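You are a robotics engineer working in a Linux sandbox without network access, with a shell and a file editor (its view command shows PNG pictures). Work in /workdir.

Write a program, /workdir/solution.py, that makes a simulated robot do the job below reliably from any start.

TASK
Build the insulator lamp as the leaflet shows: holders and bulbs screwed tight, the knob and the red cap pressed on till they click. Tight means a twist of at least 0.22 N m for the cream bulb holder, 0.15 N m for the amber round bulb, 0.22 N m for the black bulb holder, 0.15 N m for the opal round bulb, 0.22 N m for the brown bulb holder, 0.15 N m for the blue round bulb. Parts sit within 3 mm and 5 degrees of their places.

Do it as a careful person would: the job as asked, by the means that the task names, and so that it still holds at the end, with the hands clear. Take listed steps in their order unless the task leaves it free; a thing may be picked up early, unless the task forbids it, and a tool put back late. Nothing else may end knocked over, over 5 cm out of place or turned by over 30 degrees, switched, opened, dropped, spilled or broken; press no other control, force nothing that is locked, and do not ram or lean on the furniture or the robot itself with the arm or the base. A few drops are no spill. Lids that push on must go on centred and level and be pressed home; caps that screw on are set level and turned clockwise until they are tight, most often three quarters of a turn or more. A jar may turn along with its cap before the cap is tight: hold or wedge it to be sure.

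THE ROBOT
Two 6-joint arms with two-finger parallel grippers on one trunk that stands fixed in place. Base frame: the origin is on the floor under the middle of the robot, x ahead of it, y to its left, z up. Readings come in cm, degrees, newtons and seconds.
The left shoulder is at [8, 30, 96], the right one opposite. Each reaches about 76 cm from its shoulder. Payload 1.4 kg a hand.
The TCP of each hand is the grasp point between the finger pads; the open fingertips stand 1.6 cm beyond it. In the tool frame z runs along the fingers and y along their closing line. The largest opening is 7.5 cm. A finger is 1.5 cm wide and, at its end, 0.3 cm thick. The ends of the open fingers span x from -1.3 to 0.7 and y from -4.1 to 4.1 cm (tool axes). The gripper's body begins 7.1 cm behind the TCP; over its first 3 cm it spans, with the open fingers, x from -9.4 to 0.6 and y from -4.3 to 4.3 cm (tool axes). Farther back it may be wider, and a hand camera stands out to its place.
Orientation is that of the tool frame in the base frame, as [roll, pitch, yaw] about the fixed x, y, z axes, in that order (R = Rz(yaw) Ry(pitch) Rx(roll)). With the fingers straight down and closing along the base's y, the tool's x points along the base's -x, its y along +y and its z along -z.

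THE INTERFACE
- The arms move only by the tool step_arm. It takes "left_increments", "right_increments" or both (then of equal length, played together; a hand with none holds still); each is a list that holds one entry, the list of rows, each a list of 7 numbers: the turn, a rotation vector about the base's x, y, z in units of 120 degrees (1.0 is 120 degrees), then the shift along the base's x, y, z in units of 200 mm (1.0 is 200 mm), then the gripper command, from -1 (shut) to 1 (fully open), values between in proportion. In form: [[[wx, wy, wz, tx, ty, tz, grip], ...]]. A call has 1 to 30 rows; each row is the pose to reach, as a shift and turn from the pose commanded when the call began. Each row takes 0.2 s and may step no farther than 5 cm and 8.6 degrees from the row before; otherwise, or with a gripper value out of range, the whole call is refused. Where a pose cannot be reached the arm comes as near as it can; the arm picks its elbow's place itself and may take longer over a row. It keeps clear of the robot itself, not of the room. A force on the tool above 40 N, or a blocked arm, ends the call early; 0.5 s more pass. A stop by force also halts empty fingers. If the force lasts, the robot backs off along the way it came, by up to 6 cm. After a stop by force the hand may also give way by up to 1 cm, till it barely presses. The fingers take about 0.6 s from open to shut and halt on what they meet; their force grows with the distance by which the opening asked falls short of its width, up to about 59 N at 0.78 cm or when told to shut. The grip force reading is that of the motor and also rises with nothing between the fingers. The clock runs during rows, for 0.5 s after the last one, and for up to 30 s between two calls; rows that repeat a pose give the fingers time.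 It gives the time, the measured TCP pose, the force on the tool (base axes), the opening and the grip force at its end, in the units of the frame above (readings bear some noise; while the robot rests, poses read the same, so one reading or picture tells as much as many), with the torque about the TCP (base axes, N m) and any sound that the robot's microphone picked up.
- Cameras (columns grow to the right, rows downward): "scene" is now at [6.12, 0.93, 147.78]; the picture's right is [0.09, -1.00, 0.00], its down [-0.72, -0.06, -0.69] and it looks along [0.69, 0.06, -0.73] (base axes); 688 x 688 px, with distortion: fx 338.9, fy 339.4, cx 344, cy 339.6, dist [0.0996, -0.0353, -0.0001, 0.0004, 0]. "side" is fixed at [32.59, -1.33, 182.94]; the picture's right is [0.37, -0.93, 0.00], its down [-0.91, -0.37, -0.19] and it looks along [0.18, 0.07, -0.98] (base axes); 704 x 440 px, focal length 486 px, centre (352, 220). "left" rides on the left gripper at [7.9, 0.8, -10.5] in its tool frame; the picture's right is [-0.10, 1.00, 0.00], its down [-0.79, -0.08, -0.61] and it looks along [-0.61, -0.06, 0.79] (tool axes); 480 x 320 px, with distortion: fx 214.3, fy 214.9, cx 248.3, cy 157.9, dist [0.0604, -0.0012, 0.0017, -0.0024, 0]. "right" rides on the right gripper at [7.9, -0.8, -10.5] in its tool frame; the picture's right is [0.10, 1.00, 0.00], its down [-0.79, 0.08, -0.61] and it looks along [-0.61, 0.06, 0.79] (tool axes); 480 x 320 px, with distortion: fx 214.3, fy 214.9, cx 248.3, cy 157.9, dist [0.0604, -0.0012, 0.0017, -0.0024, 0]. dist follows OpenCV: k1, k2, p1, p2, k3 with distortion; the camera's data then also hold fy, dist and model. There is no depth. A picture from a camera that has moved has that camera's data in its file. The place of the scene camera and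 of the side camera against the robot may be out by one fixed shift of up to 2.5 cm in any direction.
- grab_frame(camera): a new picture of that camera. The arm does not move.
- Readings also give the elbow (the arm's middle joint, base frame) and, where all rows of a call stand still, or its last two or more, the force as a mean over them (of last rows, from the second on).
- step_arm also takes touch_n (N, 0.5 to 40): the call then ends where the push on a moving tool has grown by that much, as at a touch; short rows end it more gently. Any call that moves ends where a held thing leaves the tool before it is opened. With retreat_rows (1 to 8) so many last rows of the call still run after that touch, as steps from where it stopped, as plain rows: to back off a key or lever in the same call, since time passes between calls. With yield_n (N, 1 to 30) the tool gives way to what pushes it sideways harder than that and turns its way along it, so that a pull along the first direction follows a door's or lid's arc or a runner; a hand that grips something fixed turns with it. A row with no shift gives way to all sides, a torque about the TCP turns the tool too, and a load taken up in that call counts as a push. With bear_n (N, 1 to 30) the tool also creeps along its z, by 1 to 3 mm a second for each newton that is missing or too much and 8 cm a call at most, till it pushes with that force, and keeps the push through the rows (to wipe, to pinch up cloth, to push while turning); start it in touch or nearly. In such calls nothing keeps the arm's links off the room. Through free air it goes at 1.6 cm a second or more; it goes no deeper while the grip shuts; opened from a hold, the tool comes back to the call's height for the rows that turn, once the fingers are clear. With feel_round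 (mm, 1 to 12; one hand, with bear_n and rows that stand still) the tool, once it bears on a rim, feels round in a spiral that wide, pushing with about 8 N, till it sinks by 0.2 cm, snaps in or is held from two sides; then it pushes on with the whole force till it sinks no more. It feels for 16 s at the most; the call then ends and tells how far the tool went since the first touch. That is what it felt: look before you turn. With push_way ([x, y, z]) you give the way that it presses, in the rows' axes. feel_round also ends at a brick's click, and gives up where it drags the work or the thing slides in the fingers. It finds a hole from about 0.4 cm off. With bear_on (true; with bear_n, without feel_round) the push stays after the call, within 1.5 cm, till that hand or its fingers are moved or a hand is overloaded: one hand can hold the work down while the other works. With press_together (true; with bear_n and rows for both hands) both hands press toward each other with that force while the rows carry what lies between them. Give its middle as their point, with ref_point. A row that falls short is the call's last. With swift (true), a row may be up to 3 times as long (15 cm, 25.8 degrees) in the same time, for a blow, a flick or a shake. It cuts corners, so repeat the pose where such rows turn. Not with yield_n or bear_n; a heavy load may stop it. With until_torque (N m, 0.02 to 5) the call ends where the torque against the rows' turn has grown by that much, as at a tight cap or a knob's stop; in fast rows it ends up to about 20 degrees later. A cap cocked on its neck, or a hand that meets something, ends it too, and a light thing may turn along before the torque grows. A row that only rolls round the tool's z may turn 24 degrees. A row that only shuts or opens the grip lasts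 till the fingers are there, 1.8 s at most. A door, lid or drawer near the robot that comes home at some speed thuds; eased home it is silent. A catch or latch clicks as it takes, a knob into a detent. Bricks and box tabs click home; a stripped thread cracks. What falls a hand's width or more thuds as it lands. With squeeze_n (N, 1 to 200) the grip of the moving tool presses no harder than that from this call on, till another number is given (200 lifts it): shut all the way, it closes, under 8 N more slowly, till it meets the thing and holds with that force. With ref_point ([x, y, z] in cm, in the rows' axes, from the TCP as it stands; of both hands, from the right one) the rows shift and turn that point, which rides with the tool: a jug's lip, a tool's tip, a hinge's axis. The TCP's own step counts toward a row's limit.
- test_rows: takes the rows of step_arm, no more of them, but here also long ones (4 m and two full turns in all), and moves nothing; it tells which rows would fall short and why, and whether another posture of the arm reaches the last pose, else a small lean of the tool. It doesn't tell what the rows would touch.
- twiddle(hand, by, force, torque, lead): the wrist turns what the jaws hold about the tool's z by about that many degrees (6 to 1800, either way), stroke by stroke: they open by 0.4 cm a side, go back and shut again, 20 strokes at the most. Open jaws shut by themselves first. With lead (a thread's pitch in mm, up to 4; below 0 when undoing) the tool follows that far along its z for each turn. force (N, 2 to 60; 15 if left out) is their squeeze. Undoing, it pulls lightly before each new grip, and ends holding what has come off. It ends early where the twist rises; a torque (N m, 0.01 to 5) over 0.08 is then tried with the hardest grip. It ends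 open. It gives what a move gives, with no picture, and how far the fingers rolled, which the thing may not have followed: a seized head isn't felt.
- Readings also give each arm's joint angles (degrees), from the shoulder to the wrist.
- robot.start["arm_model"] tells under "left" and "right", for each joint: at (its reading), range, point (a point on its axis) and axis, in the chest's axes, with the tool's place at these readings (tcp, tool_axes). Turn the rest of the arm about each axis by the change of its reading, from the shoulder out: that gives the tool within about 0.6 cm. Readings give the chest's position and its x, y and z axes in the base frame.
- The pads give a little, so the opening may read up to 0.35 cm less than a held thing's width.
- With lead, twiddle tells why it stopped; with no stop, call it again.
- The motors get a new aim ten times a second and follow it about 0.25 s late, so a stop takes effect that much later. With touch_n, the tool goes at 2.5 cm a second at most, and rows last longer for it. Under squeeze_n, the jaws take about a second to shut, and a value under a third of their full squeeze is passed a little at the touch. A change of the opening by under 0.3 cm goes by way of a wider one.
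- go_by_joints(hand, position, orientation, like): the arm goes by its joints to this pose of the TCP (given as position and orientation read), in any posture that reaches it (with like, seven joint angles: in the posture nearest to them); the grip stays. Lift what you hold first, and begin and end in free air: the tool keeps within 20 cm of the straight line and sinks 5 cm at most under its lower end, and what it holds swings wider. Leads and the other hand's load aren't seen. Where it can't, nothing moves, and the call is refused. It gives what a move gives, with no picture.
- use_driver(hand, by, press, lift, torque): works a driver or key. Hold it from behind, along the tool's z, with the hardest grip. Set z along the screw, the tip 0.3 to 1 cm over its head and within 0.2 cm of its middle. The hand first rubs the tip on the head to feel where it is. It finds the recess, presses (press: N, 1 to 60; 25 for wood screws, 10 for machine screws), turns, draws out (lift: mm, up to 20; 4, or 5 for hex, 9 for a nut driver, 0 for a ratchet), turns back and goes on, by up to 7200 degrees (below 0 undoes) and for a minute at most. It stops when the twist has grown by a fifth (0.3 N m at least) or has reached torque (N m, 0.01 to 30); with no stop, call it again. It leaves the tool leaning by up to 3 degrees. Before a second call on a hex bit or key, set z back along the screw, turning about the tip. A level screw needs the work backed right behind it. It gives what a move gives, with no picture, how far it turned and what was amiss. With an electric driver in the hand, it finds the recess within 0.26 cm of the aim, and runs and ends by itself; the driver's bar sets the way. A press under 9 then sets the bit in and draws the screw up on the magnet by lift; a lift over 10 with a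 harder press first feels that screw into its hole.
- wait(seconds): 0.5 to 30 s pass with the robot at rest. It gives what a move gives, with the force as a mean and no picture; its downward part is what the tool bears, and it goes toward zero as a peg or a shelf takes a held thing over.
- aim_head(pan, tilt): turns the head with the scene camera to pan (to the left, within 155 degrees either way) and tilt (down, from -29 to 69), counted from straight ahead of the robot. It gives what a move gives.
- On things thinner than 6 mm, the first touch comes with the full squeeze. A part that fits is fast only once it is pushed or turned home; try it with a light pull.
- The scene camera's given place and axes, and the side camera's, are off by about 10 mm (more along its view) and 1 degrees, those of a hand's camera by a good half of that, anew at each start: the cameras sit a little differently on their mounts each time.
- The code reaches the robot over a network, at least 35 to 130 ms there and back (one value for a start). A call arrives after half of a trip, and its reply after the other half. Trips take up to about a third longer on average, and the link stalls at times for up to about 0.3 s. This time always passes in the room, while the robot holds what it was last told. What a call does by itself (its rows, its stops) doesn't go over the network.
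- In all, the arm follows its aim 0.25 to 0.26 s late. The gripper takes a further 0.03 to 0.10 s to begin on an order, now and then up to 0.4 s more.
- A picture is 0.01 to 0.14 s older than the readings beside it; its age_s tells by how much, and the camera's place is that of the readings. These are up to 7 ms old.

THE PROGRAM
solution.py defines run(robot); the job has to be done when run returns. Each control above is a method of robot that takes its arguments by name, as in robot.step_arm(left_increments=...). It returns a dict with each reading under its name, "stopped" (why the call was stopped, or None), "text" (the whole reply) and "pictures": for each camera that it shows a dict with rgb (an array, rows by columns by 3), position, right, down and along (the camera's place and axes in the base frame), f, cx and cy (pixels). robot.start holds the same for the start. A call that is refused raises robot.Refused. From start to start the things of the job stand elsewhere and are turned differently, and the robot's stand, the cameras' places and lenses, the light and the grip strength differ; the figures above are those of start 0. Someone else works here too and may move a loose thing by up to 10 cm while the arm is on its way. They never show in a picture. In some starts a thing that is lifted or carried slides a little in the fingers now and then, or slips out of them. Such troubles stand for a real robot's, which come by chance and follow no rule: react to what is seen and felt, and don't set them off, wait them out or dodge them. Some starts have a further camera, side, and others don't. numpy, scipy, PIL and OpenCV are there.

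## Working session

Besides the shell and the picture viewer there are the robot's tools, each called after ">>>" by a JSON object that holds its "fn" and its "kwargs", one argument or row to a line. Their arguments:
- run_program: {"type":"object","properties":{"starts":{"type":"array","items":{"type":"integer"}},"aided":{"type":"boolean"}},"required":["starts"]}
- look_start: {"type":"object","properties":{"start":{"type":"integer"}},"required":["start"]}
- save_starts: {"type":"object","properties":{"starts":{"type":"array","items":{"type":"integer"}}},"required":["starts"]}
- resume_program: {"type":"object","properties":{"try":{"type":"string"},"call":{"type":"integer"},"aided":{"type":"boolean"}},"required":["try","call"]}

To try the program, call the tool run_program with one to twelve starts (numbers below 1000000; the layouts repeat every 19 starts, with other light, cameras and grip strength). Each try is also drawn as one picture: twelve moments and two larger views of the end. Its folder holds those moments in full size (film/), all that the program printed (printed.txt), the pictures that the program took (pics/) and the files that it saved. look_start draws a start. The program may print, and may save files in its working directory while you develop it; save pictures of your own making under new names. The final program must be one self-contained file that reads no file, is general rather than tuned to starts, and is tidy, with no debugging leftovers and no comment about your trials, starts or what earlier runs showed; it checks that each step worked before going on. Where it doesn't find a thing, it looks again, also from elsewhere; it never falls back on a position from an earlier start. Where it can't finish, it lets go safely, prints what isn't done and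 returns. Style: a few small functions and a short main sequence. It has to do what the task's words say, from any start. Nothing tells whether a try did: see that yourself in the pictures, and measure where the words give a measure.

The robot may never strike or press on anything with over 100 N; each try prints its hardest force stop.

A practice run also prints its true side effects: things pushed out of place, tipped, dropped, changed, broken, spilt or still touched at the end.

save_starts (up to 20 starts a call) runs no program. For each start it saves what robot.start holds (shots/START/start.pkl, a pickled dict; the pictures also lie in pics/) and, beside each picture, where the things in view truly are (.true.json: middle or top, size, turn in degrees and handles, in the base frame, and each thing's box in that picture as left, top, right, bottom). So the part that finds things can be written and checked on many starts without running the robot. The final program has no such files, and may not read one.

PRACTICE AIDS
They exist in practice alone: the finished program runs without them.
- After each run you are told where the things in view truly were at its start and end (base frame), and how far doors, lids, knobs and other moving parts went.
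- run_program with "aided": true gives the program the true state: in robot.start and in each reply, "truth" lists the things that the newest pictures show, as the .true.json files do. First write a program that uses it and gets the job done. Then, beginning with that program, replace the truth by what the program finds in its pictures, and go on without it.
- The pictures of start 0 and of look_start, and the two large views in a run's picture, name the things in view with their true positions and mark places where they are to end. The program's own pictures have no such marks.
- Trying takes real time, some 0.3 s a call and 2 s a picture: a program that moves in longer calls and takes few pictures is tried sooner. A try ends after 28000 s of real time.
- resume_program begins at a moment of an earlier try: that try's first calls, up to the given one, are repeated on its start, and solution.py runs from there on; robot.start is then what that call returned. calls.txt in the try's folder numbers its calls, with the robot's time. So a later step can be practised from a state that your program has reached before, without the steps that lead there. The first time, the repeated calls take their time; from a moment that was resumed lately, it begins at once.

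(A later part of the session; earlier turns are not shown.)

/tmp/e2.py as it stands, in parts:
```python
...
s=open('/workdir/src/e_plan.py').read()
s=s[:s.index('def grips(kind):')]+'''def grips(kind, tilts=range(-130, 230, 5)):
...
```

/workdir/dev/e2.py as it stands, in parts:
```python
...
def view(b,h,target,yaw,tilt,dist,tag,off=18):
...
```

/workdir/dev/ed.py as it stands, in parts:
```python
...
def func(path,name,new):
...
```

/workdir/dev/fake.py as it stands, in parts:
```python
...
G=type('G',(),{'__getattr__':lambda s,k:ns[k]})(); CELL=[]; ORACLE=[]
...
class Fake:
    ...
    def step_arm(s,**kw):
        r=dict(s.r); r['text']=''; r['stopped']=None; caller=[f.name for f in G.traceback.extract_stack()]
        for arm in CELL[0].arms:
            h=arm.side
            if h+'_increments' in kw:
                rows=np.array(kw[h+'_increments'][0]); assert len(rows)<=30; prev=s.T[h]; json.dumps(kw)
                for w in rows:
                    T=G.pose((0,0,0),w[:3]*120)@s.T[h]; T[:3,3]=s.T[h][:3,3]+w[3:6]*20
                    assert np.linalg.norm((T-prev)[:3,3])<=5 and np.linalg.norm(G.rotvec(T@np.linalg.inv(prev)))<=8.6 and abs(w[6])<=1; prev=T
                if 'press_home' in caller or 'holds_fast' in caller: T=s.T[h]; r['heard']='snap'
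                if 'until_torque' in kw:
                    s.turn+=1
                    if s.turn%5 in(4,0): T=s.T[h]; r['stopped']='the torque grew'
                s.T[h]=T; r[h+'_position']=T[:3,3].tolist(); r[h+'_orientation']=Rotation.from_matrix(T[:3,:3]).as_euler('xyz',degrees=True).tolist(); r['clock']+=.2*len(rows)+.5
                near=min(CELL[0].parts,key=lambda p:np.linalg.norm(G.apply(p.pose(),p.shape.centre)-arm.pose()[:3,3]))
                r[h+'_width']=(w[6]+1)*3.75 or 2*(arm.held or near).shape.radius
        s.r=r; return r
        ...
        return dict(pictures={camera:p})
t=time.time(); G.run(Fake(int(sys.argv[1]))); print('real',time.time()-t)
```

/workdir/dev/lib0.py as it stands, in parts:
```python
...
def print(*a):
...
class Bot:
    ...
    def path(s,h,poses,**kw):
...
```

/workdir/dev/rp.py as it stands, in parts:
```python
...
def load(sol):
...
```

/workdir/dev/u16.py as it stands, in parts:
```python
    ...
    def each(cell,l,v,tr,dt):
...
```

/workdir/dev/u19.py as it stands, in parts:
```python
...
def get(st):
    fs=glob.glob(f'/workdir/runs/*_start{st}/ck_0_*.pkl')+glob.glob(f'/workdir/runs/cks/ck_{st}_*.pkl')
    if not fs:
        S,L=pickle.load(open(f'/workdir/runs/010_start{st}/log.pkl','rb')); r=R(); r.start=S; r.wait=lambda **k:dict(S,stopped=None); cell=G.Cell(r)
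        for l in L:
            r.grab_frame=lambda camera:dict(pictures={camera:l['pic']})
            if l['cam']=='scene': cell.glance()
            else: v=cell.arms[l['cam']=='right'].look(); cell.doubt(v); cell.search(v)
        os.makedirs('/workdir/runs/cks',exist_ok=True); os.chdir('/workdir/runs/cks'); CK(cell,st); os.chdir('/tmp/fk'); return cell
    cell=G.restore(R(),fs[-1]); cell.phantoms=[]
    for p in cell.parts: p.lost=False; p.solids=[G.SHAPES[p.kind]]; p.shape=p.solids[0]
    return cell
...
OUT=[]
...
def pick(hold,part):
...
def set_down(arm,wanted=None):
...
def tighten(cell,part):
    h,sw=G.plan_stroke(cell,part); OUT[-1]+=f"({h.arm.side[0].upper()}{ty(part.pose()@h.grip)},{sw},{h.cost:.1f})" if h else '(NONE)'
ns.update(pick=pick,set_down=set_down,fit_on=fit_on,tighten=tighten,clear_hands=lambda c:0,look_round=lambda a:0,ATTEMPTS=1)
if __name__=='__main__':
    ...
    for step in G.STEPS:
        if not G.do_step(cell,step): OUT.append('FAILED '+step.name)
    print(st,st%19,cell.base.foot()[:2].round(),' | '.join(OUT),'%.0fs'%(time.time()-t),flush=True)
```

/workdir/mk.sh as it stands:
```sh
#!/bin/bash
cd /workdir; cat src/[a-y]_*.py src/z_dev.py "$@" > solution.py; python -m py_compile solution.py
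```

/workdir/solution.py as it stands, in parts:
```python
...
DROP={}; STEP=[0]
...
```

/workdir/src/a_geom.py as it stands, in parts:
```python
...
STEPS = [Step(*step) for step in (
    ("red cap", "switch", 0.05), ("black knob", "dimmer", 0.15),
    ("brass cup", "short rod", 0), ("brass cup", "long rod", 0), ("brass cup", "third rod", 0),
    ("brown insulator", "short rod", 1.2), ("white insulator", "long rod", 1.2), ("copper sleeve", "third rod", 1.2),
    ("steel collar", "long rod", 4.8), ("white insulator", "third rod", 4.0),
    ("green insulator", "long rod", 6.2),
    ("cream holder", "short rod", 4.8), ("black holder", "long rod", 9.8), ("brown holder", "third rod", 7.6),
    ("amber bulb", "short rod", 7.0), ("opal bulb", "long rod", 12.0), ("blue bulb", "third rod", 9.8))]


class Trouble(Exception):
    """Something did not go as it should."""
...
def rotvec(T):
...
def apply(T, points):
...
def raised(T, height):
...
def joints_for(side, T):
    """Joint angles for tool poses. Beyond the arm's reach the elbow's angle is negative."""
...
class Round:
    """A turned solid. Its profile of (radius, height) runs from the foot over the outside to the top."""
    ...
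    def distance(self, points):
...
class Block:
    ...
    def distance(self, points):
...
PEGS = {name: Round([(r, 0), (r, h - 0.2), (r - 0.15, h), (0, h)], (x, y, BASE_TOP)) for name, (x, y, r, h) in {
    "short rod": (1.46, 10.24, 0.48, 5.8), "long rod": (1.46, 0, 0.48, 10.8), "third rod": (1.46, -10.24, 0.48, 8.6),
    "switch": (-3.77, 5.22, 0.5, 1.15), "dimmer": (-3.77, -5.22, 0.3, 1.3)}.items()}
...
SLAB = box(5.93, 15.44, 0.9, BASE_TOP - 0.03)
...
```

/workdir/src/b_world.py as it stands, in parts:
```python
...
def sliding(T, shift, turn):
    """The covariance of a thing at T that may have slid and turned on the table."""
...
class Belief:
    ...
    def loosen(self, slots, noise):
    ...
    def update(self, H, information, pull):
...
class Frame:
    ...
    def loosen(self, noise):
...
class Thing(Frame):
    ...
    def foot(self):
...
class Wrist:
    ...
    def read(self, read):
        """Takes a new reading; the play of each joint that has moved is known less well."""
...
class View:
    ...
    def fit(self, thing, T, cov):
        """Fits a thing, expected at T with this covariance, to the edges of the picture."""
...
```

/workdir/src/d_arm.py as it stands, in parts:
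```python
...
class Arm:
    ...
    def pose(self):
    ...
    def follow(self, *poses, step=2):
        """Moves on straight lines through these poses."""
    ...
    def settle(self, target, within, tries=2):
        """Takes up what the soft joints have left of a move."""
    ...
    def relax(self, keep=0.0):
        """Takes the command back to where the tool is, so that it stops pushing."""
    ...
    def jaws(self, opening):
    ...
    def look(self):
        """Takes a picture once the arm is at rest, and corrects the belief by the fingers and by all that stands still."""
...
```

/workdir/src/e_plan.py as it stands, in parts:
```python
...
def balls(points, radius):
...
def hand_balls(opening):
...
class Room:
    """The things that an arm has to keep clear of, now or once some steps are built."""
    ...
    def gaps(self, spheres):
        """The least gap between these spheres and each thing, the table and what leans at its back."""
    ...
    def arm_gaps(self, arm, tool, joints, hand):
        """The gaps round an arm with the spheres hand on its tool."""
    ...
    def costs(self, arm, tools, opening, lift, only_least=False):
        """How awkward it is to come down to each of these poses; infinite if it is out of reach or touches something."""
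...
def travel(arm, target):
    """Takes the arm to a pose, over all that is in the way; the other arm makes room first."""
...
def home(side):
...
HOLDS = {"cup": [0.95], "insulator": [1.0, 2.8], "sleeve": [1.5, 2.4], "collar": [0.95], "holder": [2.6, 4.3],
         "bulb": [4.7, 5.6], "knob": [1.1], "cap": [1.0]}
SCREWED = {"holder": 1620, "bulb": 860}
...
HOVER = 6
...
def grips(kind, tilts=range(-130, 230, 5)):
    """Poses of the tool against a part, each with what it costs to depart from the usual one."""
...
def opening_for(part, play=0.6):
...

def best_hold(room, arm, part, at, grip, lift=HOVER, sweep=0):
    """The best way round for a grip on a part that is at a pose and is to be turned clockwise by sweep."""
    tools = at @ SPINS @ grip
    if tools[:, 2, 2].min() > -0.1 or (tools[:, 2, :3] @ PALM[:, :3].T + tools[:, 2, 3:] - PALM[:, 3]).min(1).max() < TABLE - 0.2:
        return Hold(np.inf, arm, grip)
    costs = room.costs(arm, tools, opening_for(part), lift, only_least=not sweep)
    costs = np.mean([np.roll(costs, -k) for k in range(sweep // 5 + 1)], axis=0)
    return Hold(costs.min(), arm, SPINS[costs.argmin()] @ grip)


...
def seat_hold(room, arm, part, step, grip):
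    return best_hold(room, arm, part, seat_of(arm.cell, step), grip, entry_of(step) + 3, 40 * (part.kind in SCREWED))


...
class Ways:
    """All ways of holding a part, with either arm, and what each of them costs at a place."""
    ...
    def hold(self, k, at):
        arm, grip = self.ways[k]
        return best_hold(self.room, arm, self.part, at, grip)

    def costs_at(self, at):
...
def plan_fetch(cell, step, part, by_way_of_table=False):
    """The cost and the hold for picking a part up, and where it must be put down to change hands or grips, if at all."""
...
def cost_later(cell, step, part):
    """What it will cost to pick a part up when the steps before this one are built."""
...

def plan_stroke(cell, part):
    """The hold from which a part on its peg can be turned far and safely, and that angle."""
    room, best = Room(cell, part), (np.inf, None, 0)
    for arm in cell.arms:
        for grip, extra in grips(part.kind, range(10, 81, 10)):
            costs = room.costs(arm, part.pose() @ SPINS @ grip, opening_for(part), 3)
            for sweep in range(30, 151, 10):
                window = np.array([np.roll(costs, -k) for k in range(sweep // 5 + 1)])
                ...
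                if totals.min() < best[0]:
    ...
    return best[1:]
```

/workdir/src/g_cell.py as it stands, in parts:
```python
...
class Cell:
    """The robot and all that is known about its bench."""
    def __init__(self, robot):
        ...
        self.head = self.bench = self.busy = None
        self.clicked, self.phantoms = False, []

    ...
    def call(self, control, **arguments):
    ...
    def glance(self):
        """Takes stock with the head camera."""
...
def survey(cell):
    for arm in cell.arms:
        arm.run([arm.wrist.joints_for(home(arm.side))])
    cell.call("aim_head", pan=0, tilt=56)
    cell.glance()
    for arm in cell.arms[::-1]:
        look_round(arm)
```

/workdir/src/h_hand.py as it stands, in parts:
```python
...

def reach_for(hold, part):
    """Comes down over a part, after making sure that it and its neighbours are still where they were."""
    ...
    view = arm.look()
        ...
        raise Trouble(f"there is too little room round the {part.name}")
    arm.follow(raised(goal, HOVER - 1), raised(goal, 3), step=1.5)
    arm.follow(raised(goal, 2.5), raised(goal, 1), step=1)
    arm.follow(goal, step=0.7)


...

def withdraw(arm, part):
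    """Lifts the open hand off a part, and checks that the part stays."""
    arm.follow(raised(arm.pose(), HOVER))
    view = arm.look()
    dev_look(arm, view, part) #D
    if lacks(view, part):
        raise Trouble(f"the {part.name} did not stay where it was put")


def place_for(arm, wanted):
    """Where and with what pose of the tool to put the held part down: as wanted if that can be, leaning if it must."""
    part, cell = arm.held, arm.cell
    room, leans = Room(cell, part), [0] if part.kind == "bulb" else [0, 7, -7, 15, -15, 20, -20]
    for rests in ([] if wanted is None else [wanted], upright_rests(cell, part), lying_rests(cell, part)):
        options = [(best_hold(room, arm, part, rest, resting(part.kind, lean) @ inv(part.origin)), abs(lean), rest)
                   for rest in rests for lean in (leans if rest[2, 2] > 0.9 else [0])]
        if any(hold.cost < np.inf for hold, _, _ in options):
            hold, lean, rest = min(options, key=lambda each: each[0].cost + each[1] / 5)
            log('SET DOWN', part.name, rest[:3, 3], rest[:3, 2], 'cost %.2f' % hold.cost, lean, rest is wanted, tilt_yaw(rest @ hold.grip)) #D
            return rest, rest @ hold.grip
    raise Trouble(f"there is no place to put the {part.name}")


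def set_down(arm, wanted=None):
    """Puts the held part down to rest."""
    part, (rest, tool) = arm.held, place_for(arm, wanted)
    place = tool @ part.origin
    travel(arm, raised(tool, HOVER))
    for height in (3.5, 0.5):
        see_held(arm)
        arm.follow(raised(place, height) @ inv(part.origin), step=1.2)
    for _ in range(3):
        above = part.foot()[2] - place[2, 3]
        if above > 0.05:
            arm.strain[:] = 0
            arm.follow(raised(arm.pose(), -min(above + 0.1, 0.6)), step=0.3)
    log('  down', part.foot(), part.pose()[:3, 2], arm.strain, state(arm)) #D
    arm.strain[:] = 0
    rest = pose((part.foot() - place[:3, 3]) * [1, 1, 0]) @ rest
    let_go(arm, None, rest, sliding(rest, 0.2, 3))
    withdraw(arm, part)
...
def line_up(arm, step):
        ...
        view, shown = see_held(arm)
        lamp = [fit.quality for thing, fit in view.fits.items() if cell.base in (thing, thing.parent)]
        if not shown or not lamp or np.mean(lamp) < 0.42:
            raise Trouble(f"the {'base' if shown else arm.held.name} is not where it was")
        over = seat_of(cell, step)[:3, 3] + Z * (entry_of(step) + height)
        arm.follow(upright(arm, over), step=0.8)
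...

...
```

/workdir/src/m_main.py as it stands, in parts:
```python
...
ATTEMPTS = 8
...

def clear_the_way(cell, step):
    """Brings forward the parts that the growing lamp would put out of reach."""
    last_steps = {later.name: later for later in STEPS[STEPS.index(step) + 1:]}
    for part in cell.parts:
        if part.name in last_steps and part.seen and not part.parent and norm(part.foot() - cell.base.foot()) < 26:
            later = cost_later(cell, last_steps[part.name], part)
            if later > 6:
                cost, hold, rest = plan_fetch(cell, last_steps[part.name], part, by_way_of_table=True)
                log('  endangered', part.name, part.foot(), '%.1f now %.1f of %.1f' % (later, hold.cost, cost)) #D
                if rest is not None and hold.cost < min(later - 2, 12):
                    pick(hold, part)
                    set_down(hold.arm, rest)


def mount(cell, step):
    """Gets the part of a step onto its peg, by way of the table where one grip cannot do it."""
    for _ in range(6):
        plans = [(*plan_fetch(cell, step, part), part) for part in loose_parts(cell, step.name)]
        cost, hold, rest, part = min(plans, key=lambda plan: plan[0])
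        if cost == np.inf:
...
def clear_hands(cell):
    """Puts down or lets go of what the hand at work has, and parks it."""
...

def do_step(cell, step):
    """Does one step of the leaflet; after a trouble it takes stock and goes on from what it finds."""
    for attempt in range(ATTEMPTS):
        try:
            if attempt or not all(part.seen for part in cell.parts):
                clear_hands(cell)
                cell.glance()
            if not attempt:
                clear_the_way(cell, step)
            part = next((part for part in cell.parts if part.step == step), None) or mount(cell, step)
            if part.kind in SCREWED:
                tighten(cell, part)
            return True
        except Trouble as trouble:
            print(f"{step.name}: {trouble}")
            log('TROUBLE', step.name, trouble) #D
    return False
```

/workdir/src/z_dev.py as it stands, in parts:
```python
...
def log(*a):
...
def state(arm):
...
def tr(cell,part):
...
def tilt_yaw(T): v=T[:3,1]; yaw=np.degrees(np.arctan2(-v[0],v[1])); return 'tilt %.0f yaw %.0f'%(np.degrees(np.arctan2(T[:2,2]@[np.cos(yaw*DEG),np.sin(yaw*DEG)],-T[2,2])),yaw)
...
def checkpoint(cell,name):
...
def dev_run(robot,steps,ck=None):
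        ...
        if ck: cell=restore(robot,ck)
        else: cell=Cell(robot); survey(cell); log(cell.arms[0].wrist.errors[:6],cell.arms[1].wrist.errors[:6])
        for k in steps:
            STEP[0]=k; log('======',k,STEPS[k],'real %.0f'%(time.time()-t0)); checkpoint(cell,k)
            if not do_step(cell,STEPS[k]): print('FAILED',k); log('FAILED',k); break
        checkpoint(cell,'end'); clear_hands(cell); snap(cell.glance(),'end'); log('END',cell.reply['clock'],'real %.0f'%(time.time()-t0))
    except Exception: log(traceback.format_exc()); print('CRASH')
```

```bash
cd /workdir && cat > dev/r.py <<'E'
def run(robot): dev_run(robot,range(17))
E
./mk.sh dev/r.py && (OMP_NUM_THREADS=1 timeout 500 python dev/fake.py 22 > /tmp/fake22.txt 2>&1 &) ; cat > dev/u20.py <<'E'
import sys; sys.path.insert(0,'/workdir/dev'); from u19 import *
np.set_printoptions(precision=1,suppress=True,linewidth=200)
for st,name in ((24,'brown holder'),(31,'steel collar'),(32,'black holder'),(19,'blue bulb')):
    cell=get(st); part=next(p for p in cell.parts if p.name==name); step=next(s for s in G.STEPS if s.name==name)
    print(st,name,part.foot(),'base',cell.base.foot(),G.rotvec(cell.base.pose())[2],'rack',cell.rack.foot())
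    print('  near base',[(p.name,G.apply(np.linalg.inv(cell.base.pose()),p.foot())[:2].round(1).tolist()) for p in cell.parts if G.SLAB.distance(G.apply(np.linalg.inv(cell.base.pose()),p.foot()+Z*2))<10])
    print('  near part',[(p.name,p.foot()[:2].round(1).tolist()) for p in cell.parts if norm(p.foot()-part.foot())<22])
    o=cell.base.origin.copy()
    for r in (0,2.5,4.5):
        out=[]
        for a in ([0] if r==0 else range(90,271,45)):
            cell.base.origin=G.pose([r*np.cos(a*G.DEG),r*np.sin(a*G.DEG),0])@o
            now=G.Ways(cell,part,G.Room(cell,part)).costs_at(part.pose()).min()
            out.append('%d: %.1f/%.1f'%(a,now,G.cost_later(cell,step,part)))
        print('  ',r,out,flush=True)
    cell.base.origin=o
E
OMP_NUM_THREADS=1 python dev/u20.py; cat /tmp/fake22.txt
```

```text
24 brown holder [ 76.4 -15.6  74. ] base [57.1  1.2 74. ] -0.6795545843809268 rack [ 57.9 -29.3  74. ]
  near base [('brass cup', [-14.6, -2.3]), ('brass cup', [-7.1, 22.7]), ('white insulator', [15.2, 24.9]), ('copper sleeve', [-15.5, -20.6]), ('steel collar', [-15.4, 9.8]), ('green insulator', [1.8, 22.4]), ('black holder', [-9.9, -18.0]), ('opal bulb', [11.3, -21.9])]
  near part [('cream holder', [76.0, -28.2]), ('brown holder', [76.4, -15.6]), ('opal bulb', [68.1, -20.8])]
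   0 ['0: inf/inf']
   2.5 ['90: 7.7/7.7', '135: 7.8/7.8', '180: 10.3/10.3', '225: inf/inf', '270: inf/inf']
   4.5 ['90: 7.7/7.7', '135: 7.7/7.7', '180: 7.8/7.8', '225: 11.2/11.2', '270: inf/inf']
31 steel collar [63.8  2.4 74. ] base [53.6  5.1 74. ] -1.227960804114016 rack [ 49.9 -23.8  74. ]
  near base [('brass cup', [-12.4, 14.5]), ('brass cup', [-0.1, 22.7]), ('steel collar', [10.2, -2.5]), ('brown holder', [-12.2, -6.1]), ('amber bulb', [-7.2, -25.1]), ('blue bulb', [14.1, -17.6])]
  near part [('steel collar', [63.8, 2.4]), ('blue bulb', [67.4, -12.9])]
   0 ['0: inf/inf']
   2.5 ['90: inf/inf', '135: 5.5/5.5', '180: inf/inf', '225: inf/inf', '270: inf/inf']
   4.5 ['90: inf/inf', '135: 2.1/2.1', '180: 2.7/2.7', '225: inf/inf', '270: inf/inf']
32 black holder [72.9 -0.7 74. ] base [58.2  5.2 74. ] -0.16702028805562022 rack [ 57.8 -24.4  74. ]
  near base [('red cap', [-10.8, 0.1]), ('black knob', [-13.4, 6.6]), ('brass cup', [0.1, 20.2]), ('brown insulator', [-15.4, 22.7]), ('white insulator', [-7.0, 24.4]), ('steel collar', [-15.4, -1.1]), ('green insulator', [-15.4, 13.3]), ('cream holder', [-14.4, -16.8]), ('black holder', [14.7, -5.8])]
  near part [('black holder', [72.9, -0.7]), ('opal bulb', [74.1, -17.1])]
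   0 ['0: inf/inf']
   2.5 ['90: inf/inf', '135: inf/inf', '180: inf/inf', '225: inf/inf', '270: inf/inf']
   4.5 ['90: 3.4/3.5', '135: 5.4/5.4', '180: inf/inf', '225: inf/inf', '270: inf/inf']
19 blue bulb [ 75.2 -10.5  74. ] base [62.9  9.9 74. ] -0.5993798789969806 rack [ 62.3 -19.6  74. ]
  near base [('brass cup', [-10.8, -1.8]), ('brass cup', [-12.1, 20.7]), ('steel collar', [-4.4, 21.8]), ('opal bulb', [-12.1, -9.2]), ('blue bulb', [12.5, -20.3])]
  near part [('blue bulb', [75.2, -10.5])]
   0 ['0: 7.8/7.8']
   2.5 ['90: 7.8/7.8', '135: 7.8/7.8', '180: 7.8/7.8', '225: 7.8/7.8', '270: 7.8/7.8']
   4.5 ['90: 7.8/7.8', '135: 7.8/7.8', '180: 7.8/7.8', '225: 7.8/7.8', '270: 8.1/8.9']
```

```bash
cd /workdir && cat /tmp/fake22.txt; tail -3 /tmp/fk/dbg.txt; cat > /tmp/p1.py <<'E'
import sys; sys.path.insert(0,'/workdir/dev'); from ed import *
sub('e_plan.py','''"bulb": [4.7, 5.6], "knob": [1.1], "cap": [1.0]}''','''"bulb": [4.7, 5.6], "knob": [1.1], "cap": [1.0], "rod": [3.5, 6.5, 8.5]}''')
sub('e_plan.py','''def best_hold(room, arm, part, at, grip, lift=HOVER, sweep=0):
    """The best way round for a grip on a part that is at a pose and is to be turned clockwise by sweep."""''','''def best_hold(room, arm, opening, at, grip, lift=HOVER, sweep=0):
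    """The best way round for a grip on something that is at a pose and is to be turned clockwise by sweep."""''')
sub('e_plan.py','room.costs(arm, tools, opening_for(part), lift, only_least=not sweep)','room.costs(arm, tools, opening, lift, only_least=not sweep)')
sub('e_plan.py','return best_hold(room, arm, part, seat_of','return best_hold(room, arm, opening_for(part), seat_of')
sub('e_plan.py','best_hold(self.room, arm, self.part, at, grip)','best_hold(self.room, arm, opening_for(self.part), at, grip)')
sub('h_hand.py','best_hold(room, arm, part, rest, resting','best_hold(room, arm, opening_for(part), rest, resting')
sub('e_plan.py','''def plan_stroke(''','''def plan_shift(cell, step, part):
    """The small shift of the base over bare table that makes most room for a part, and what fetching it then costs."""
    origin, best = cell.base.origin, (None, np.inf)
    loose = Room(cell, cell.base, *[each for each in cell.parts if each.parent])
    rim = apply(origin, SLAB.pieces[0] * [1, 1, 0] + Z)
    for shift in 4.2 * Round.SPOKES[10:39:2]:
        if loose.gaps(balls(np.vstack([rim + shift / 2, rim + shift]), 0)).min() > 0.9:
            cell.base.origin = pose(shift) @ origin
            best = min(best, (shift, cost_later(cell, step, part) + shift[0] / 10), key=lambda each: each[1])
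    cell.base.origin = origin
    return best


def plan_stroke(''')
sub('h_hand.py','''    arm.follow(raised(goal, HOVER - 1), raised(goal, 3), step=1.5)
    arm.follow(raised(goal, 2.5), raised(goal, 1), step=1)
    arm.follow(goal, step=0.7)
''','''    come_down(arm, goal)
''')
sub('h_hand.py','''def reach_for(''','''def come_down(arm, goal):
    arm.follow(raised(goal, HOVER - 1), raised(goal, 3), step=1.5)
    arm.follow(raised(goal, 2.5), raised(goal, 1), step=1)
    arm.follow(goal, step=0.7)


def reach_for(''')
sub('h_hand.py','''    withdraw(arm, part)


# ---------------------------------------------------------------- fitting parts
''','''    withdraw(arm, part)


def see_base(arm, view):
    """Makes sure that a picture shows the base, with what is on it, where it is thought to be."""
    lamp = [fit.quality for thing, fit in view.fits.items() if arm.cell.base in (thing, thing.parent)]
    if not lamp or np.mean(lamp) < 0.42:
        raise Trouble("the base is not where it was")


def shift_base(cell, shift):
    """Takes the base by its long rod and carries it a little way, barely off the table."""
    base, rod, room, opening = cell.base, pose(PEGS["long rod"].at), Room(cell), 4.5
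    holds = [(best_hold(room, arm, opening, base.pose() @ rod, grip), extra) for arm in cell.arms for grip, extra in grips("rod", range(0, 60, 5))]
    (cost, arm, grip), _ = min(holds, key=lambda each: each[0].cost + each[1])
    log('SHIFT', shift, arm.side, 'cost %.2f' % cost, tilt_yaw(base.pose() @ rod @ grip), grip[2, 3], base.foot()) #D
    if cost == np.inf:
        return
    arm.opening = opening
    travel(arm, raised(base.pose() @ rod @ grip, HOVER + 3))
    see_base(arm, arm.look())
    come_down(arm, base.pose() @ rod @ grip)
    arm.look()
    arm.settle(base.pose() @ rod @ grip, 0.15)
    if abs(arm.jaws(0) - 2 * PEGS["long rod"].radius) > 0.5:
        raise Trouble("the fingers did not shut on the long rod")
    start, cell.shifted = arm.pose(), True
    for way in (0.8 * Z, 0.8 * Z, shift / 2 + 0.8 * Z, shift + 0.8 * Z, shift):
        arm.follow(pose(way) @ start, step=0.5)
        log('   carry', (arm.pose() - start)[:3, 3], rotvec(arm.pose() @ inv(start)), arm.strain, state(arm)) #D
    arm.relax()
    base.origin = pose((arm.pose() - start)[:3, 3] * [1, 1, 0]) @ base.origin
    base.loosen(sliding(base.pose(), 0.7, 4))
    log('   relaxed', (arm.pose() - start)[:3, 3], state(arm)) #D
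    arm.jaws(opening)
    arm.follow(raised(arm.pose(), HOVER + 3))
    see_base(arm, arm.look())
    log('   base now', base.foot(), rotvec(base.pose()), tr(cell, base)) #D


# ---------------------------------------------------------------- fitting parts
''')
sub('h_hand.py','''        lamp = [fit.quality for thing, fit in view.fits.items() if cell.base in (thing, thing.parent)]
        if not shown or not lamp or np.mean(lamp) < 0.42:
            raise Trouble(f"the {'base' if shown else arm.held.name} is not where it was")
''','''        see_base(arm, view)
        if not shown:
            raise Trouble(f"the {arm.held.name} does not show in the fingers")
''')
sub('g_cell.py','self.clicked, self.phantoms = False, []','self.clicked, self.shifted, self.phantoms = False, False, []')
func('m_main.py','clear_the_way','''
def clear_the_way(cell, step):
    """Brings forward the parts that the growing lamp would put out of reach, or else shifts the base away from them."""
    last_steps = {later.name: later for later in STEPS[STEPS.index(step):]}
    for part in cell.parts:
        if part.name in last_steps and part.seen and not part.parent and SLAB.distance(apply(inv(cell.base.pose()), part.foot())) < 17:
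            later = cost_later(cell, last_steps[part.name], part)
            if later > 6:
                cost, hold, rest = plan_fetch(cell, last_steps[part.name], part, by_way_of_table=True)
                log('  endangered', part.name, part.foot(), '%.1f now %.1f of %.1f' % (later, hold.cost, cost)) #D
                if rest is not None and hold.cost < min(later - 2, 10):
                    pick(hold, part)
                    set_down(hold.arm, rest)
                elif later > 9 and not cell.shifted:
                    shift, then = plan_shift(cell, last_steps[part.name], part)
                    log('  shift?', shift, then) #D
                    if then < later - 3 and (then < 8.5 or STEPS.index(step) > 4):
                        shift_base(cell, shift)
''')
func('m_main.py','do_step','''
def do_step(cell, step):
    """Does one step of the leaflet, or what is left of it."""
    if not all(part.seen for part in cell.parts):
        cell.glance()
    part = next((part for part in cell.parts if part.step == step), None)
    if not part:
        clear_the_way(cell, step)
        part = mount(cell, step)
    if part.kind in SCREWED:
        tighten(cell, part)


def persist(cell, action, *arguments):
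    """Tries an action until it works, taking stock after each trouble; tells whether it did work."""
    for attempt in range(ATTEMPTS):
        try:
            if attempt:
                clear_hands(cell)
                cell.glance()
            action(cell, *arguments)
            return True
        except Exception as trouble:
            print(f"Trouble: {trouble}")
            log('TROUBLE', trouble, '' if isinstance(trouble, Trouble) else traceback.format_exc()) #D
    return False


def run(robot):
    cell, to_do = Cell(robot), list(STEPS)
    if persist(cell, survey):
        while to_do and persist(cell, do_step, to_do[0]):
            to_do.pop(0)
    persist(cell, clear_hands)
    print("Not done: " + ", ".join(f"{step.name} ({step.peg})" for step in to_do) if to_do else "The lamp is built.")
''')
sub('z_dev.py','''else: cell=Cell(robot); survey(cell); log(''','''else: cell=Cell(robot); persist(cell,survey); log(''')
sub('z_dev.py','if not do_step(cell,STEPS[k]):','if not persist(cell,do_step,STEPS[k]):')
sub('z_dev.py',"checkpoint(cell,'end'); clear_hands(cell);","checkpoint(cell,'end'); persist(cell,clear_hands);")
E
python /tmp/p1.py && ./mk.sh dev/r.py && python - <<'E'
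s=open('/workdir/dev/u19.py').read()
s=s.replace("cell.phantoms=[]","cell.phantoms=[]; cell.shifted=False")
s=s.replace("ns.update(pick=pick,","def shift_base(cell,shift):\n    OUT.append('SHIFT%s'%shift[:2].round(1)); cell.shifted=True; cell.base.origin=G.pose(shift)@cell.base.origin\nns.update(shift_base=shift_base,pick=pick,")
s=s.replace("if not G.do_step(cell,step)","if not G.persist(cell,G.do_step,step)")
open('/workdir/dev/u19.py','w').write(s)
E
(python dev/u19.py 24 19 > /tmp/a.txt 2>&1 & python dev/u19.py 31 32 > /tmp/b.txt 2>&1; wait); cat /tmp/a.txt /tmp/b.txt
```

```text
real 105.7344765663147
  look #649 q 0.80 m 0.80 s 0.90 [  1.46 -10.24  14.52]  ob80 bb80 bh80 bh80 gi80 sc80 wi80 ab80 wi80 cs80 ch80 bk80 bc80 bc80 rc80 bi80 bb80 bc80 n19
CHECKPOINT end call 649 clock 851.6000000000039
END 859.5000000000039 real 106
24 5 [53.  2.] SHIFT[-4.1  1.1] | cap R25:1.5=3.6 | kno L30:0.9=1.5 | cup L20:1.2=1.1 | cup R50:1.4=1.4 | cup L40:1.4=1.9 | ins L30:0.0=0.0 | ins L45:0.2=0.1 | sle R30:0.2=0.9 | col L30:1.3=1.7 | ins L50:0.2=0.0 | ins L35:0.0=0.0 | hol R60:1.4=0.1(L40,140,2.5) | hol R35:0.3=0.2(L50,120,3.0) | hol R55:7.7[ 76. -16.]=0.1(R40,130,2.7) | bul R50:0.4=0.5(L40,130,2.7) | bul R45:0.0=0.1(R60,110,3.2) | bul R30:0.0=0.1(R40,110,2.9) 69s
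19 0 [63. 10.] cap L30:1.1=3.7 | kno L30:0.9=1.6 | cup L30:1.4=1.3 | cup L50:1.5=1.5 | cup L50:3.2=1.4 | ins L35:0.0=0.0 | ins L40:0.0=0.2 | sle R50:0.2=0.8 | col L40:1.3=1.7 | ins L50:0.0=0.0 | ins L40:0.0=0.2 | hol L45:0.1=0.1(L50,120,3.1) | hol L45:0.0=0.1(L60,100,3.5) | hol L50:0.0=0.4(R70,90,4.0) | bul R35:0.0>[ 62. -13.] | bul L60:0.4=0.1(L50,110,3.3) | bul L50:0.0=0.1(L70,110,3.5) | bul R60:7.8[ 75. -11.]=0.1(R80,100,3.7) 77s
31 12 [51.  8.] SHIFT[-3.  3.] | cap L10:0.9=3.5 | kno R30:0.9=1.5 | cup L20:1.1=1.1 | cup L50:1.5=1.5 | cup L35:1.7=1.6 | ins L30:0.0=0.0 | ins L30:0.0=0.1 | sle R30:0.2=0.9 | col R50:2.7=1.7 | ins L35:0.0=0.1 | ins L30:0.0=0.0 | hol L30:0.0=0.1(L30,140,2.3) | hol R40:0.2=0.1(L40,120,2.7) | hol R30:0.2=0.1(R40,130,2.7) | bul L45:0.3=0.1(L40,130,2.5) | bul R45:0.4=0.2(L50,120,2.9) | bul R40:0.0=0.1(R50,120,2.9) 76s
32 13 [57.  9.] cap L30:1.3=3.7 | kno R30:0.9=1.5 | cup L30:1.3=1.2 | cup L50:1.7=1.5 | cup L50:5.3[58. 25.]=1.4 | SHIFT[-1.1  4.1] | ins L30:0.0=0.0 | ins L40:0.0=0.0 | sle R40:0.3=1.0 | col L35:1.3=1.7 | ins L45:0.2=0.0 | ins L40:0.0=0.0 | hol L30:0.0=0.1(L40,120,2.6) | hol R65:3.6=0.1(L50,100,3.1) | hol R40:0.1=0.1(R60,110,3.3) | bul R30:0.0>[ 58. -17.] | bul L60:0.4=0.1(L40,110,2.8) | bul R65:2.1=0.1(L60,100,3.2) | bul R45:0.0=0.2(R70,120,3.3) 79s
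```

```bash
cd /workdir && python - <<'E'
import sys; sys.path.insert(0,'/workdir/dev'); from ed import *
sub('g_cell.py','''    for arm in cell.arms:
        arm.run([arm.wrist.joints_for(home(arm.side))])
    cell.call("aim_head", pan=0, tilt=56)
''','''    cell.call("aim_head", pan=0, tilt=56)
    for arm in cell.arms:
        arm.run([arm.wrist.joints_for(home(arm.side))])
''')
import pickle
for st in range(19):
    S=pickle.load(open(f'/workdir/shots/{st}/start.pkl','rb'))
    import json,glob
    T=json.load(open(glob.glob(f'/workdir/shots/{st}/pics/*scene*.true.json')[0]))
    T=T if isinstance(T,list) else T.get('things',T)
    print(st,[t['centre'][:2] for t in T if 'base' in t['name']],end='; ')
E
```

```text
0 [[63.0, 10.0]]; 1 [[48.3, -1.6]]; 2 [[56.2, 10.8]]; 3 [[48.0, 10.0]]; 4 [[47.7, 11.5]]; 5 [[57.0, 1.1]]; 6 [[67.6, 10.9]]; 7 [[51.2, -5.5]]; 8 [[58.0, 15.0]]; 9 [[43.0, 0.0]]; 10 [[40.9, 18.0]]; 11 [[53.0, 10.0]]; 12 [[53.4, 4.8]]; 13 [[58.0, 5.0]]; 14 [[55.1, -5.8]]; 15 [[56.7, 0.4]]; 16 [[52.8, -1.0]]; 17 [[51.3, 12.7]]; 18 [[51.1, 8.4]]; 
```

```bash
cd /workdir && cat > dev/r.py <<'E'
def run(robot):
    b=[t['centre'][:2] for t in robot.start['truth'] if 'base' in t['name']][0]
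    for at,steps in {(48.3,-1.6):(0,5,11,14),(56.2,10.8):(1,2,7,15),(48,10):(8,12,16),(47.7,11.5):(3,6,13)}.items():
        if norm(np.array(at)-b)<0.5: DROP.update({k:1 for k in steps})
    dev_run(robot,range(17))
E
./mk.sh dev/r.py && cp solution.py runs/sol015.py
sed -i 's/^t=time.time(); G.run(Fake(int(sys.argv\[1\])))/t=time.time(); G.dev_run(Fake(int(sys.argv[1])),range(int(sys.argv[2])))/' dev/fake.py
sed -i "s/r\[h+'_width'\]=(w\[6\]+1)\*3.75 or 2\*(arm.held or near).shape.radius/r[h+'_width']=(w[6]+1)*3.75 or (0.9 if 'shift_base' in caller else 2*(arm.held or near).shape.radius)/" dev/fake.py
OMP_NUM_THREADS=1 timeout 300 python dev/fake.py 24 1; cut -c1-220 /tmp/fk/dbg.txt | grep -v -e found -e missing | head -50
```

```text
real 17.098962545394897
  find base 0.7769185871814092 [56.25  0.92]
  find rack 0.7529269236509804 [ 58.13 -29.07]
lookout 19 0.80
lookout 19 0.80
lookout 19 0.80
lookout 19 0.80
lookout 19 0.80
lookout 19 0.80
lookout 19 0.80
lookout 19 0.80
lookout 19 0.80
lookout 19 0.80
lookout 19 0.80
lookout 19 0.80
[0. 0. 0. 0. 0. 0.] [0. 0. 0. 0. 0. 0.]
====== 0 Step(name='red cap', peg='switch', seat=0.05) real 8
CHECKPOINT 0 call 29 clock 47.9
  endangered brown holder [ 76.17 -15.47  74.  ] inf now inf of inf
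  shift? None inf
PICK red cap right [ 48.08 -40.24  74.  ] cost 1.60 tilt 30 yaw 65
  look #32 q 0.80 m 0.80 s 0.90 [ 48.08 -40.24  74.  ]  bb80 n19
  at [ 0.01 -0.    0.01] 0.80 #36 t62 F[0.3 0.5 0.1] T[ 0.01  0.03 -0.02] w3.0 g0.1
  held #39 q 0.80/0.80 moved [ 0.  0. -0.] [ 0. -0.] axis [ 0.03 -0.01]  bb80 n18
FIT Step(name='red cap', peg='switch', seat=0.05) cost 3.81 tilt 30 yaw 39
  held #41 q 0.80/0.80 moved [ 0.  0. -0.] [ 0. -0.] axis [0.02 0.01]  bb80 n18
  held #43 q 0.80/0.80 moved [ 0.  0. -0.] [ 0. -0.] axis [0.02 0.01]  bb80 n18
  lined up [-0.01 -0.01 -0.01] #44 t72 F[0.3 0.5 0.1] T[ 0.01  0.03 -0.02] w1.8 g0.1
   probe -0.15 0
    sink [-0.48 -0.37 -0.3 ] out -0.46 r 0.2 [0.3 0.5 0.1] [0.91 0.72]
  held #46 q 0.80/0.80 moved [ 0.  0. -0.] [ 0. -0.] axis [0.91 0.72]  bb80 n18
    press [-0.48 -0.37 -0.3 ] [0.91 0.72] [-0.68  0.86 -0.01 -0.56 -0.44 -1.41] #47 t76 F[0.3 0.5 0.1] T[ 0.01  0.03 -0.02] w1.8 g0.1
    relaxed #48 t77 F[0.3 0.5 0.1] T[ 0.01  0.03 -0.02] w1.8 g0.1
  look #52 q 0.80 m 0.80 s 0.90 [-3.77  5.22  4.25]  rc80 bb80 n19
CHECKPOINT end call 52 clock 79.69999999999999
END 88.6 real 17
```

```bash
cd /workdir && cat > dev/u21.py <<'E'
import sys; sys.path.insert(0,'/workdir/dev'); from u19 import *
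np.set_printoptions(precision=1,suppress=True,linewidth=200)
cell=get(24); name='brown holder'; part=next(p for p in cell.parts if p.name==name); step=next(s for s in G.STEPS if s.name==name); bulb=next(p for p in cell.parts if p.name=='opal bulb')
def best():
    built=G.STEPS[:G.STEPS.index(step)]; to=[e.name for e in G.STEPS[G.STEPS.index(step):]]
    W=G.Ways(cell,part,G.Room(cell,part,*[o for o in cell.parts if o.name not in to],built=built)); c=W.costs_at(part.pose()); k=c.argmin(); h=W.hold(k,part.pose()); T=part.pose()@h.grip
    j=h.arm.wrist.joints_for(np.array([T,G.raised(T,6)])); g=W.room.arm_gaps(h.arm,G.raised(T,.5),j[0],G.hand_balls(G.opening_for(part)))
    return '%.1f %s z%.1f elbow %s gaps %s'%(c.min(),G.tilt_yaw(T),T[2,3]-74,j[:,2],np.sort(g)[:3])
o=cell.base.origin.copy(); b=bulb.origin.copy()
for sh in ([0,0,0],[-4.1,1.1,0],[-3,3,0],[0,4.2,0]):
    cell.base.origin=G.pose(sh)@o
    for w,T in (('stay',b),('gone',G.pose())):
        bulb.origin=T; print(sh,w,best())
cell.base.origin=o
for h in G.HOLES: bulb.origin=cell.rack.pose()@G.pose(h.at); print(bulb.foot(),best())
E
python dev/u21.py
```

```text
[0, 0, 0] stay inf tilt -130 yaw 0 z1.8 elbow [-353.5 -334.5] gaps [-15.6  -1.7  -0.6]
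[0, 0, 0] gone 0.8 tilt 60 yaw 35 z5.0 elbow [21.9 18.9] gaps [1.5 2.1 2.9]
[-4.1, 1.1, 0] stay 7.7 tilt 55 yaw 5 z5.0 elbow [19.4 13.4] gaps [0.3 0.4 2.5]
[-4.1, 1.1, 0] gone 0.6 tilt 60 yaw -5 z5.0 elbow [28.1 26. ] gaps [1.5 2.  2.1]
[-3, 3, 0] stay 7.7 tilt 55 yaw 5 z5.0 elbow [19.4 13.4] gaps [0.3 0.4 2.7]
[-3, 3, 0] gone 0.7 tilt 60 yaw -5 z5.0 elbow [28.1 26. ] gaps [1.4 2.  2.1]
[0, 4.2, 0] stay 7.7 tilt 55 yaw 5 z5.0 elbow [19.4 13.4] gaps [0.3 0.4 2.7]
[0, 4.2, 0] gone 0.3 tilt 60 yaw -5 z5.0 elbow [28.1 26. ] gaps [1.8 2.  2.1]
[ 57.9 -36.3  74. ] 0.8 tilt 60 yaw 35 z5.0 elbow [21.9 18.9] gaps [1.5 2.1 2.9]
[ 57.9 -29.3  74. ] 0.8 tilt 60 yaw 35 z5.0 elbow [21.9 18.9] gaps [1.5 2.1 2.9]
[ 57.8 -22.3  74. ] 0.9 tilt 60 yaw 35 z5.0 elbow [21.9 18.9] gaps [1.5 1.6 2.1]
```

```bash
cd /workdir && cat > /tmp/p2.py <<'E'
import sys; sys.path.insert(0,'/workdir/dev'); from ed import *
func('e_plan.py','cost_later','''
def cost_later(cell, part, *leave_out):
    """What it will cost to pick a part up when its turn has come and the steps before are built."""
    turn = STEPS.index(LAST_STEP[part.name])
    gone = [other for other in cell.parts if STEPS.index(LAST_STEP[other.name]) < turn or other.parent]
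    return Ways(cell, part, Room(cell, part, *gone, *leave_out, built=STEPS[:turn])).costs_at(part.pose()).min()
''')
sub('e_plan.py','def plan_shift(cell, step, part):','def plan_shift(cell, part):')
sub('e_plan.py','cost_later(cell, step, part) + shift','cost_later(cell, part) + shift')
sub('a_geom.py','''("blue bulb", "third rod", 9.8))]
''','''("blue bulb", "third rod", 9.8))]
LAST_STEP = {step.name: step for step in STEPS}
''')
func('m_main.py','clear_the_way','''
def move_aside(cell, part, most):
    """Stands a part in a handier place, if picking it up costs less than most."""
    _, hold, rest = plan_fetch(cell, LAST_STEP[part.name], part, by_way_of_table=True)
    log('  aside?', part.name, hold.cost, most) #D
    if rest is None or hold.cost >= most:
        return False
    pick(hold, part)
    set_down(hold.arm, rest)
    return True


def clear_the_way(cell, step):
    """Where a part will be hard to get at, moves that part now, or else a neighbour, or else the base."""
    loose = [part for part in cell.parts if part.seen and not part.parent]
    for part in loose:
        at_risk = part.name == step.name or SLAB.distance(apply(inv(cell.base.pose()), part.foot())) < 12
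        later = cost_later(cell, part) if at_risk else 0
        if later > 6: log('  endangered', part.name, part.foot(), later) #D
        if later < 6 or move_aside(cell, part, min(later - 2, 10)):
            continue
        neighbours = [other for other in loose if 0 < norm(other.foot() - part.foot()) < 20]
        if any(cost_later(cell, part, other) < later - 3 and move_aside(cell, other, 6) for other in neighbours):
            continue
        if later > 9 and not cell.shifted:
            shift, then = plan_shift(cell, part)
            log('  shift?', shift, then) #D
            if then < min(later - 3, 6 + STEPS.index(step)):
                shift_base(cell, shift)
''')
sub('m_main.py','part.foot())) < 12','part.foot())) < 17')
E
python /tmp/p2.py && ./mk.sh dev/r.py && (python dev/u19.py 24 26 > /tmp/a.txt 2>&1 & python dev/u19.py 31 32 > /tmp/b.txt 2>&1; wait); cat /tmp/a.txt /tmp/b.txt | cut -c1-700; OMP_NUM_THREADS=1 timeout 300 python dev/fake.py 24 1; cut -c1-220 /tmp/fk/dbg.txt | grep -v -e found -e missing -e lookout | head -30
```

```text
24 5 [57.  1.] bul R40:0.0>[ 58. -36.] | cap R30:1.6=3.7 | kno L30:0.9=1.5 | cup L30:1.3=1.2 | cup R50:1.4=1.4 | cup L50:1.4=1.3 | ins L30:0.0=0.0 | ins L45:0.2=0.1 | sle R30:0.2=0.9 | col L40:1.4=1.7 | ins L50:0.2=0.1 | ins L40:0.0=0.1 | hol R50:0.8=0.5(L40,110,2.9) | hol R40:0.0=0.3(R60,100,3.5) | hol R60:0.8=0.1(R40,110,2.9) | bul R55:0.4=0.4(L50,120,3.1) | bul R50:0.5=0.1(R60,100,3.6) | bul R35:0.0=0.2(R60,110,3.2) 56s
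26 7 [51. -6.] sle L40:5.7[62.  1.]>[32. -8.] | cap R15:1.4=3.3 | kno R30:0.9=1.5 | cup L30:1.3=1.2 | cup R50:1.4=1.4 | cup R35:1.3=1.6 | ins L30:0.0=0.0 | ins L40:0.0=0.1 | sle R30:0.3=0.9 | col R30:1.3=1.6 | ins L50:0.0=0.1 | ins R30:0.0=0.0 | hol R35:0.1=0.1(L40,120,2.7) | hol R30:0.0=0.1(R40,120,2.8) | hol R30:0.0=0.1(R30,140,2.5) | bul R40:0.0=0.2(L40,110,3.0) | bul R40:0.0=0.1(R50,120,3.0) | bul R40:0.0=0.1(R30,120,2.9) 78s
31 12 [51.  8.] SHIFT[-3.  3.] | cap L10:0.9=3.5 | kno R30:0.9=1.5 | cup L20:1.1=1.1 | cup L50:1.5=1.5 | cup L35:1.7=1.6 | ins L30:0.0=0.0 | ins L30:0.0=0.1 | sle R30:0.2=0.9 | col R50:2.7=1.7 | ins L35:0.0=0.1 | ins L30:0.0=0.0 | hol L30:0.0=0.1(L30,140,2.3) | hol R40:0.2=0.1(L40,120,2.7) | hol R30:0.2=0.1(R40,130,2.7) | bul L45:0.3=0.1(L40,130,2.5) | bul R45:0.4=0.2(L50,120,2.9) | bul R40:0.0=0.1(R50,120,2.9) 72s
32 13 [57.  9.] cap L30:1.3=3.7 | kno R30:0.9=1.5 | cup L30:1.3=1.2 | cup L50:1.7=1.5 | cup L50:5.3[58. 25.]=1.4 | SHIFT[-1.1  4.1] | ins L30:0.0=0.0 | ins L40:0.0=0.0 | sle R40:0.3=1.0 | col L35:1.3=1.7 | ins L45:0.2=0.0 | ins L40:0.0=0.0 | hol L30:0.0=0.1(L40,120,2.6) | hol R65:3.6=0.1(L50,100,3.1) | hol R40:0.1=0.1(R60,110,3.3) | bul R30:0.0>[ 58. -17.] | bul L60:0.4=0.1(L40,110,2.8) | bul R65:2.1=0.1(L60,100,3.2) | bul R45:0.0=0.2(R70,120,3.3) 74s
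real 16.95579171180725
  find base 0.7769185871814092 [56.25  0.92]
  find rack 0.7529269236509804 [ 58.13 -29.07]
[0. 0. 0. 0. 0. 0.] [0. 0. 0. 0. 0. 0.]
====== 0 Step(name='red cap', peg='switch', seat=0.05) real 7
CHECKPOINT 0 call 29 clock 47.9
  endangered brown holder [ 76.17 -15.47  74.  ] inf
  aside? brown holder inf 10
  aside? opal bulb 0.03250906735845989 6
PICK opal bulb right [ 67.85 -20.59  74.  ] cost 0.03 tilt 40 yaw 10
  look #32 q 0.80 m 0.80 s 0.90 [ 67.85 -20.59  74.  ]  bb80 n19
  at [0.01 0.   0.01] 0.80 #36 t62 F[0.3 0.5 0.1] T[ 0.01  0.03 -0.02] w5.680000000000001 g0.1
  held #39 q 0.80/0.80 moved [0. 0. 0.] [0. 0.] axis [0.02 0.  ]  bb80 n18
SET DOWN opal bulb [ 57.8  -36.07  74.  ] [0. 0. 1.] cost 0.19 0 True tilt 40 yaw 25
  held #41 q 0.80/0.80 moved [0. 0. 0.] [0. 0.] axis [ 0.02 -0.  ]  bb80 n18
  held #43 q 0.80/0.80 moved [0. 0. 0.] [0. 0.] axis [ 0.02 -0.01]  bb80 n18
  down [ 57.78 -36.07  73.89] [ 0. -0.  1.] [0. 0. 0. 0. 0. 0.] #45 t71 F[0.3 0.5 0.1] T[ 0.01  0.03 -0.02] w4.48 g0.1
  look #49 q 0.80 m 0.80 s 0.90 [ 57.78 -36.07  74.  ]  bb80 n19
PICK red cap right [ 48.08 -40.24  74.  ] cost 1.60 tilt 30 yaw 65
  look #51 q 0.80 m 0.80 s 0.90 [ 48.08 -40.24  74.  ]  bb80 n19
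  at [ 0.01 -0.    0.01] 0.80 #55 t81 F[0.3 0.5 0.1] T[ 0.01  0.03 -0.02] w3.0 g0.1
  held #58 q 0.80/0.80 moved [0. 0. 0.] [ 0. -0.] axis [ 0.03 -0.01]  bb80 n18
FIT Step(name='red cap', peg='switch', seat=0.05) cost 3.81 tilt 30 yaw 39
  held #60 q 0.80/0.80 moved [0. 0. 0.] [ 0. -0.] axis [0.02 0.01]  bb80 n18
  held #62 q 0.80/0.80 moved [0. 0. 0.] [ 0. -0.] axis [0.02 0.01]  bb80 n18
  lined up [-0.01 -0.01 -0.01] #63 t90 F[0.3 0.5 0.1] T[ 0.01  0.03 -0.02] w1.8 g0.1
   probe -0.15 0
    sink [-0.48 -0.37 -0.3 ] out -0.46 r 0.2 [0.3 0.5 0.1] [0.91 0.72]
  held #65 q 0.80/0.80 moved [0. 0. 0.] [ 0. -0.] axis [0.91 0.72]  bb80 n18
    press [-0.48 -0.37 -0.3 ] [0.91 0.72] [-0.68  0.86 -0.01 -0.56 -0.44 -1.41] #66 t95 F[0.3 0.5 0.1] T[ 0.01  0.03 -0.02] w1.8 g0.1
    relaxed #67 t95 F[0.3 0.5 0.1] T[ 0.01  0.03 -0.02] w1.8 g0.1
```

```bash
cd /workdir && ./mk.sh dev/r.py && cp solution.py runs/sol015.py && tail -8 solution.py
```

```text
            if not persist(cell,do_step,STEPS[k]): print('FAILED',k); log('FAILED',k); break
        checkpoint(cell,'end'); persist(cell,clear_hands); snap(cell.glance(),'end'); log('END',cell.reply['clock'],'real %.0f'%(time.time()-t0))
    except Exception: log(traceback.format_exc()); print('CRASH')
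def run(robot):
    b=[t['centre'][:2] for t in robot.start['truth'] if 'base' in t['name']][0]
    for at,steps in {(48.3,-1.6):(0,5,11,14),(56.2,10.8):(1,2,7,15),(48,10):(8,12,16),(47.7,11.5):(3,6,13)}.items():
        if norm(np.array(at)-b)<0.5: DROP.update({k:1 for k in steps})
    dev_run(robot,range(17))
```

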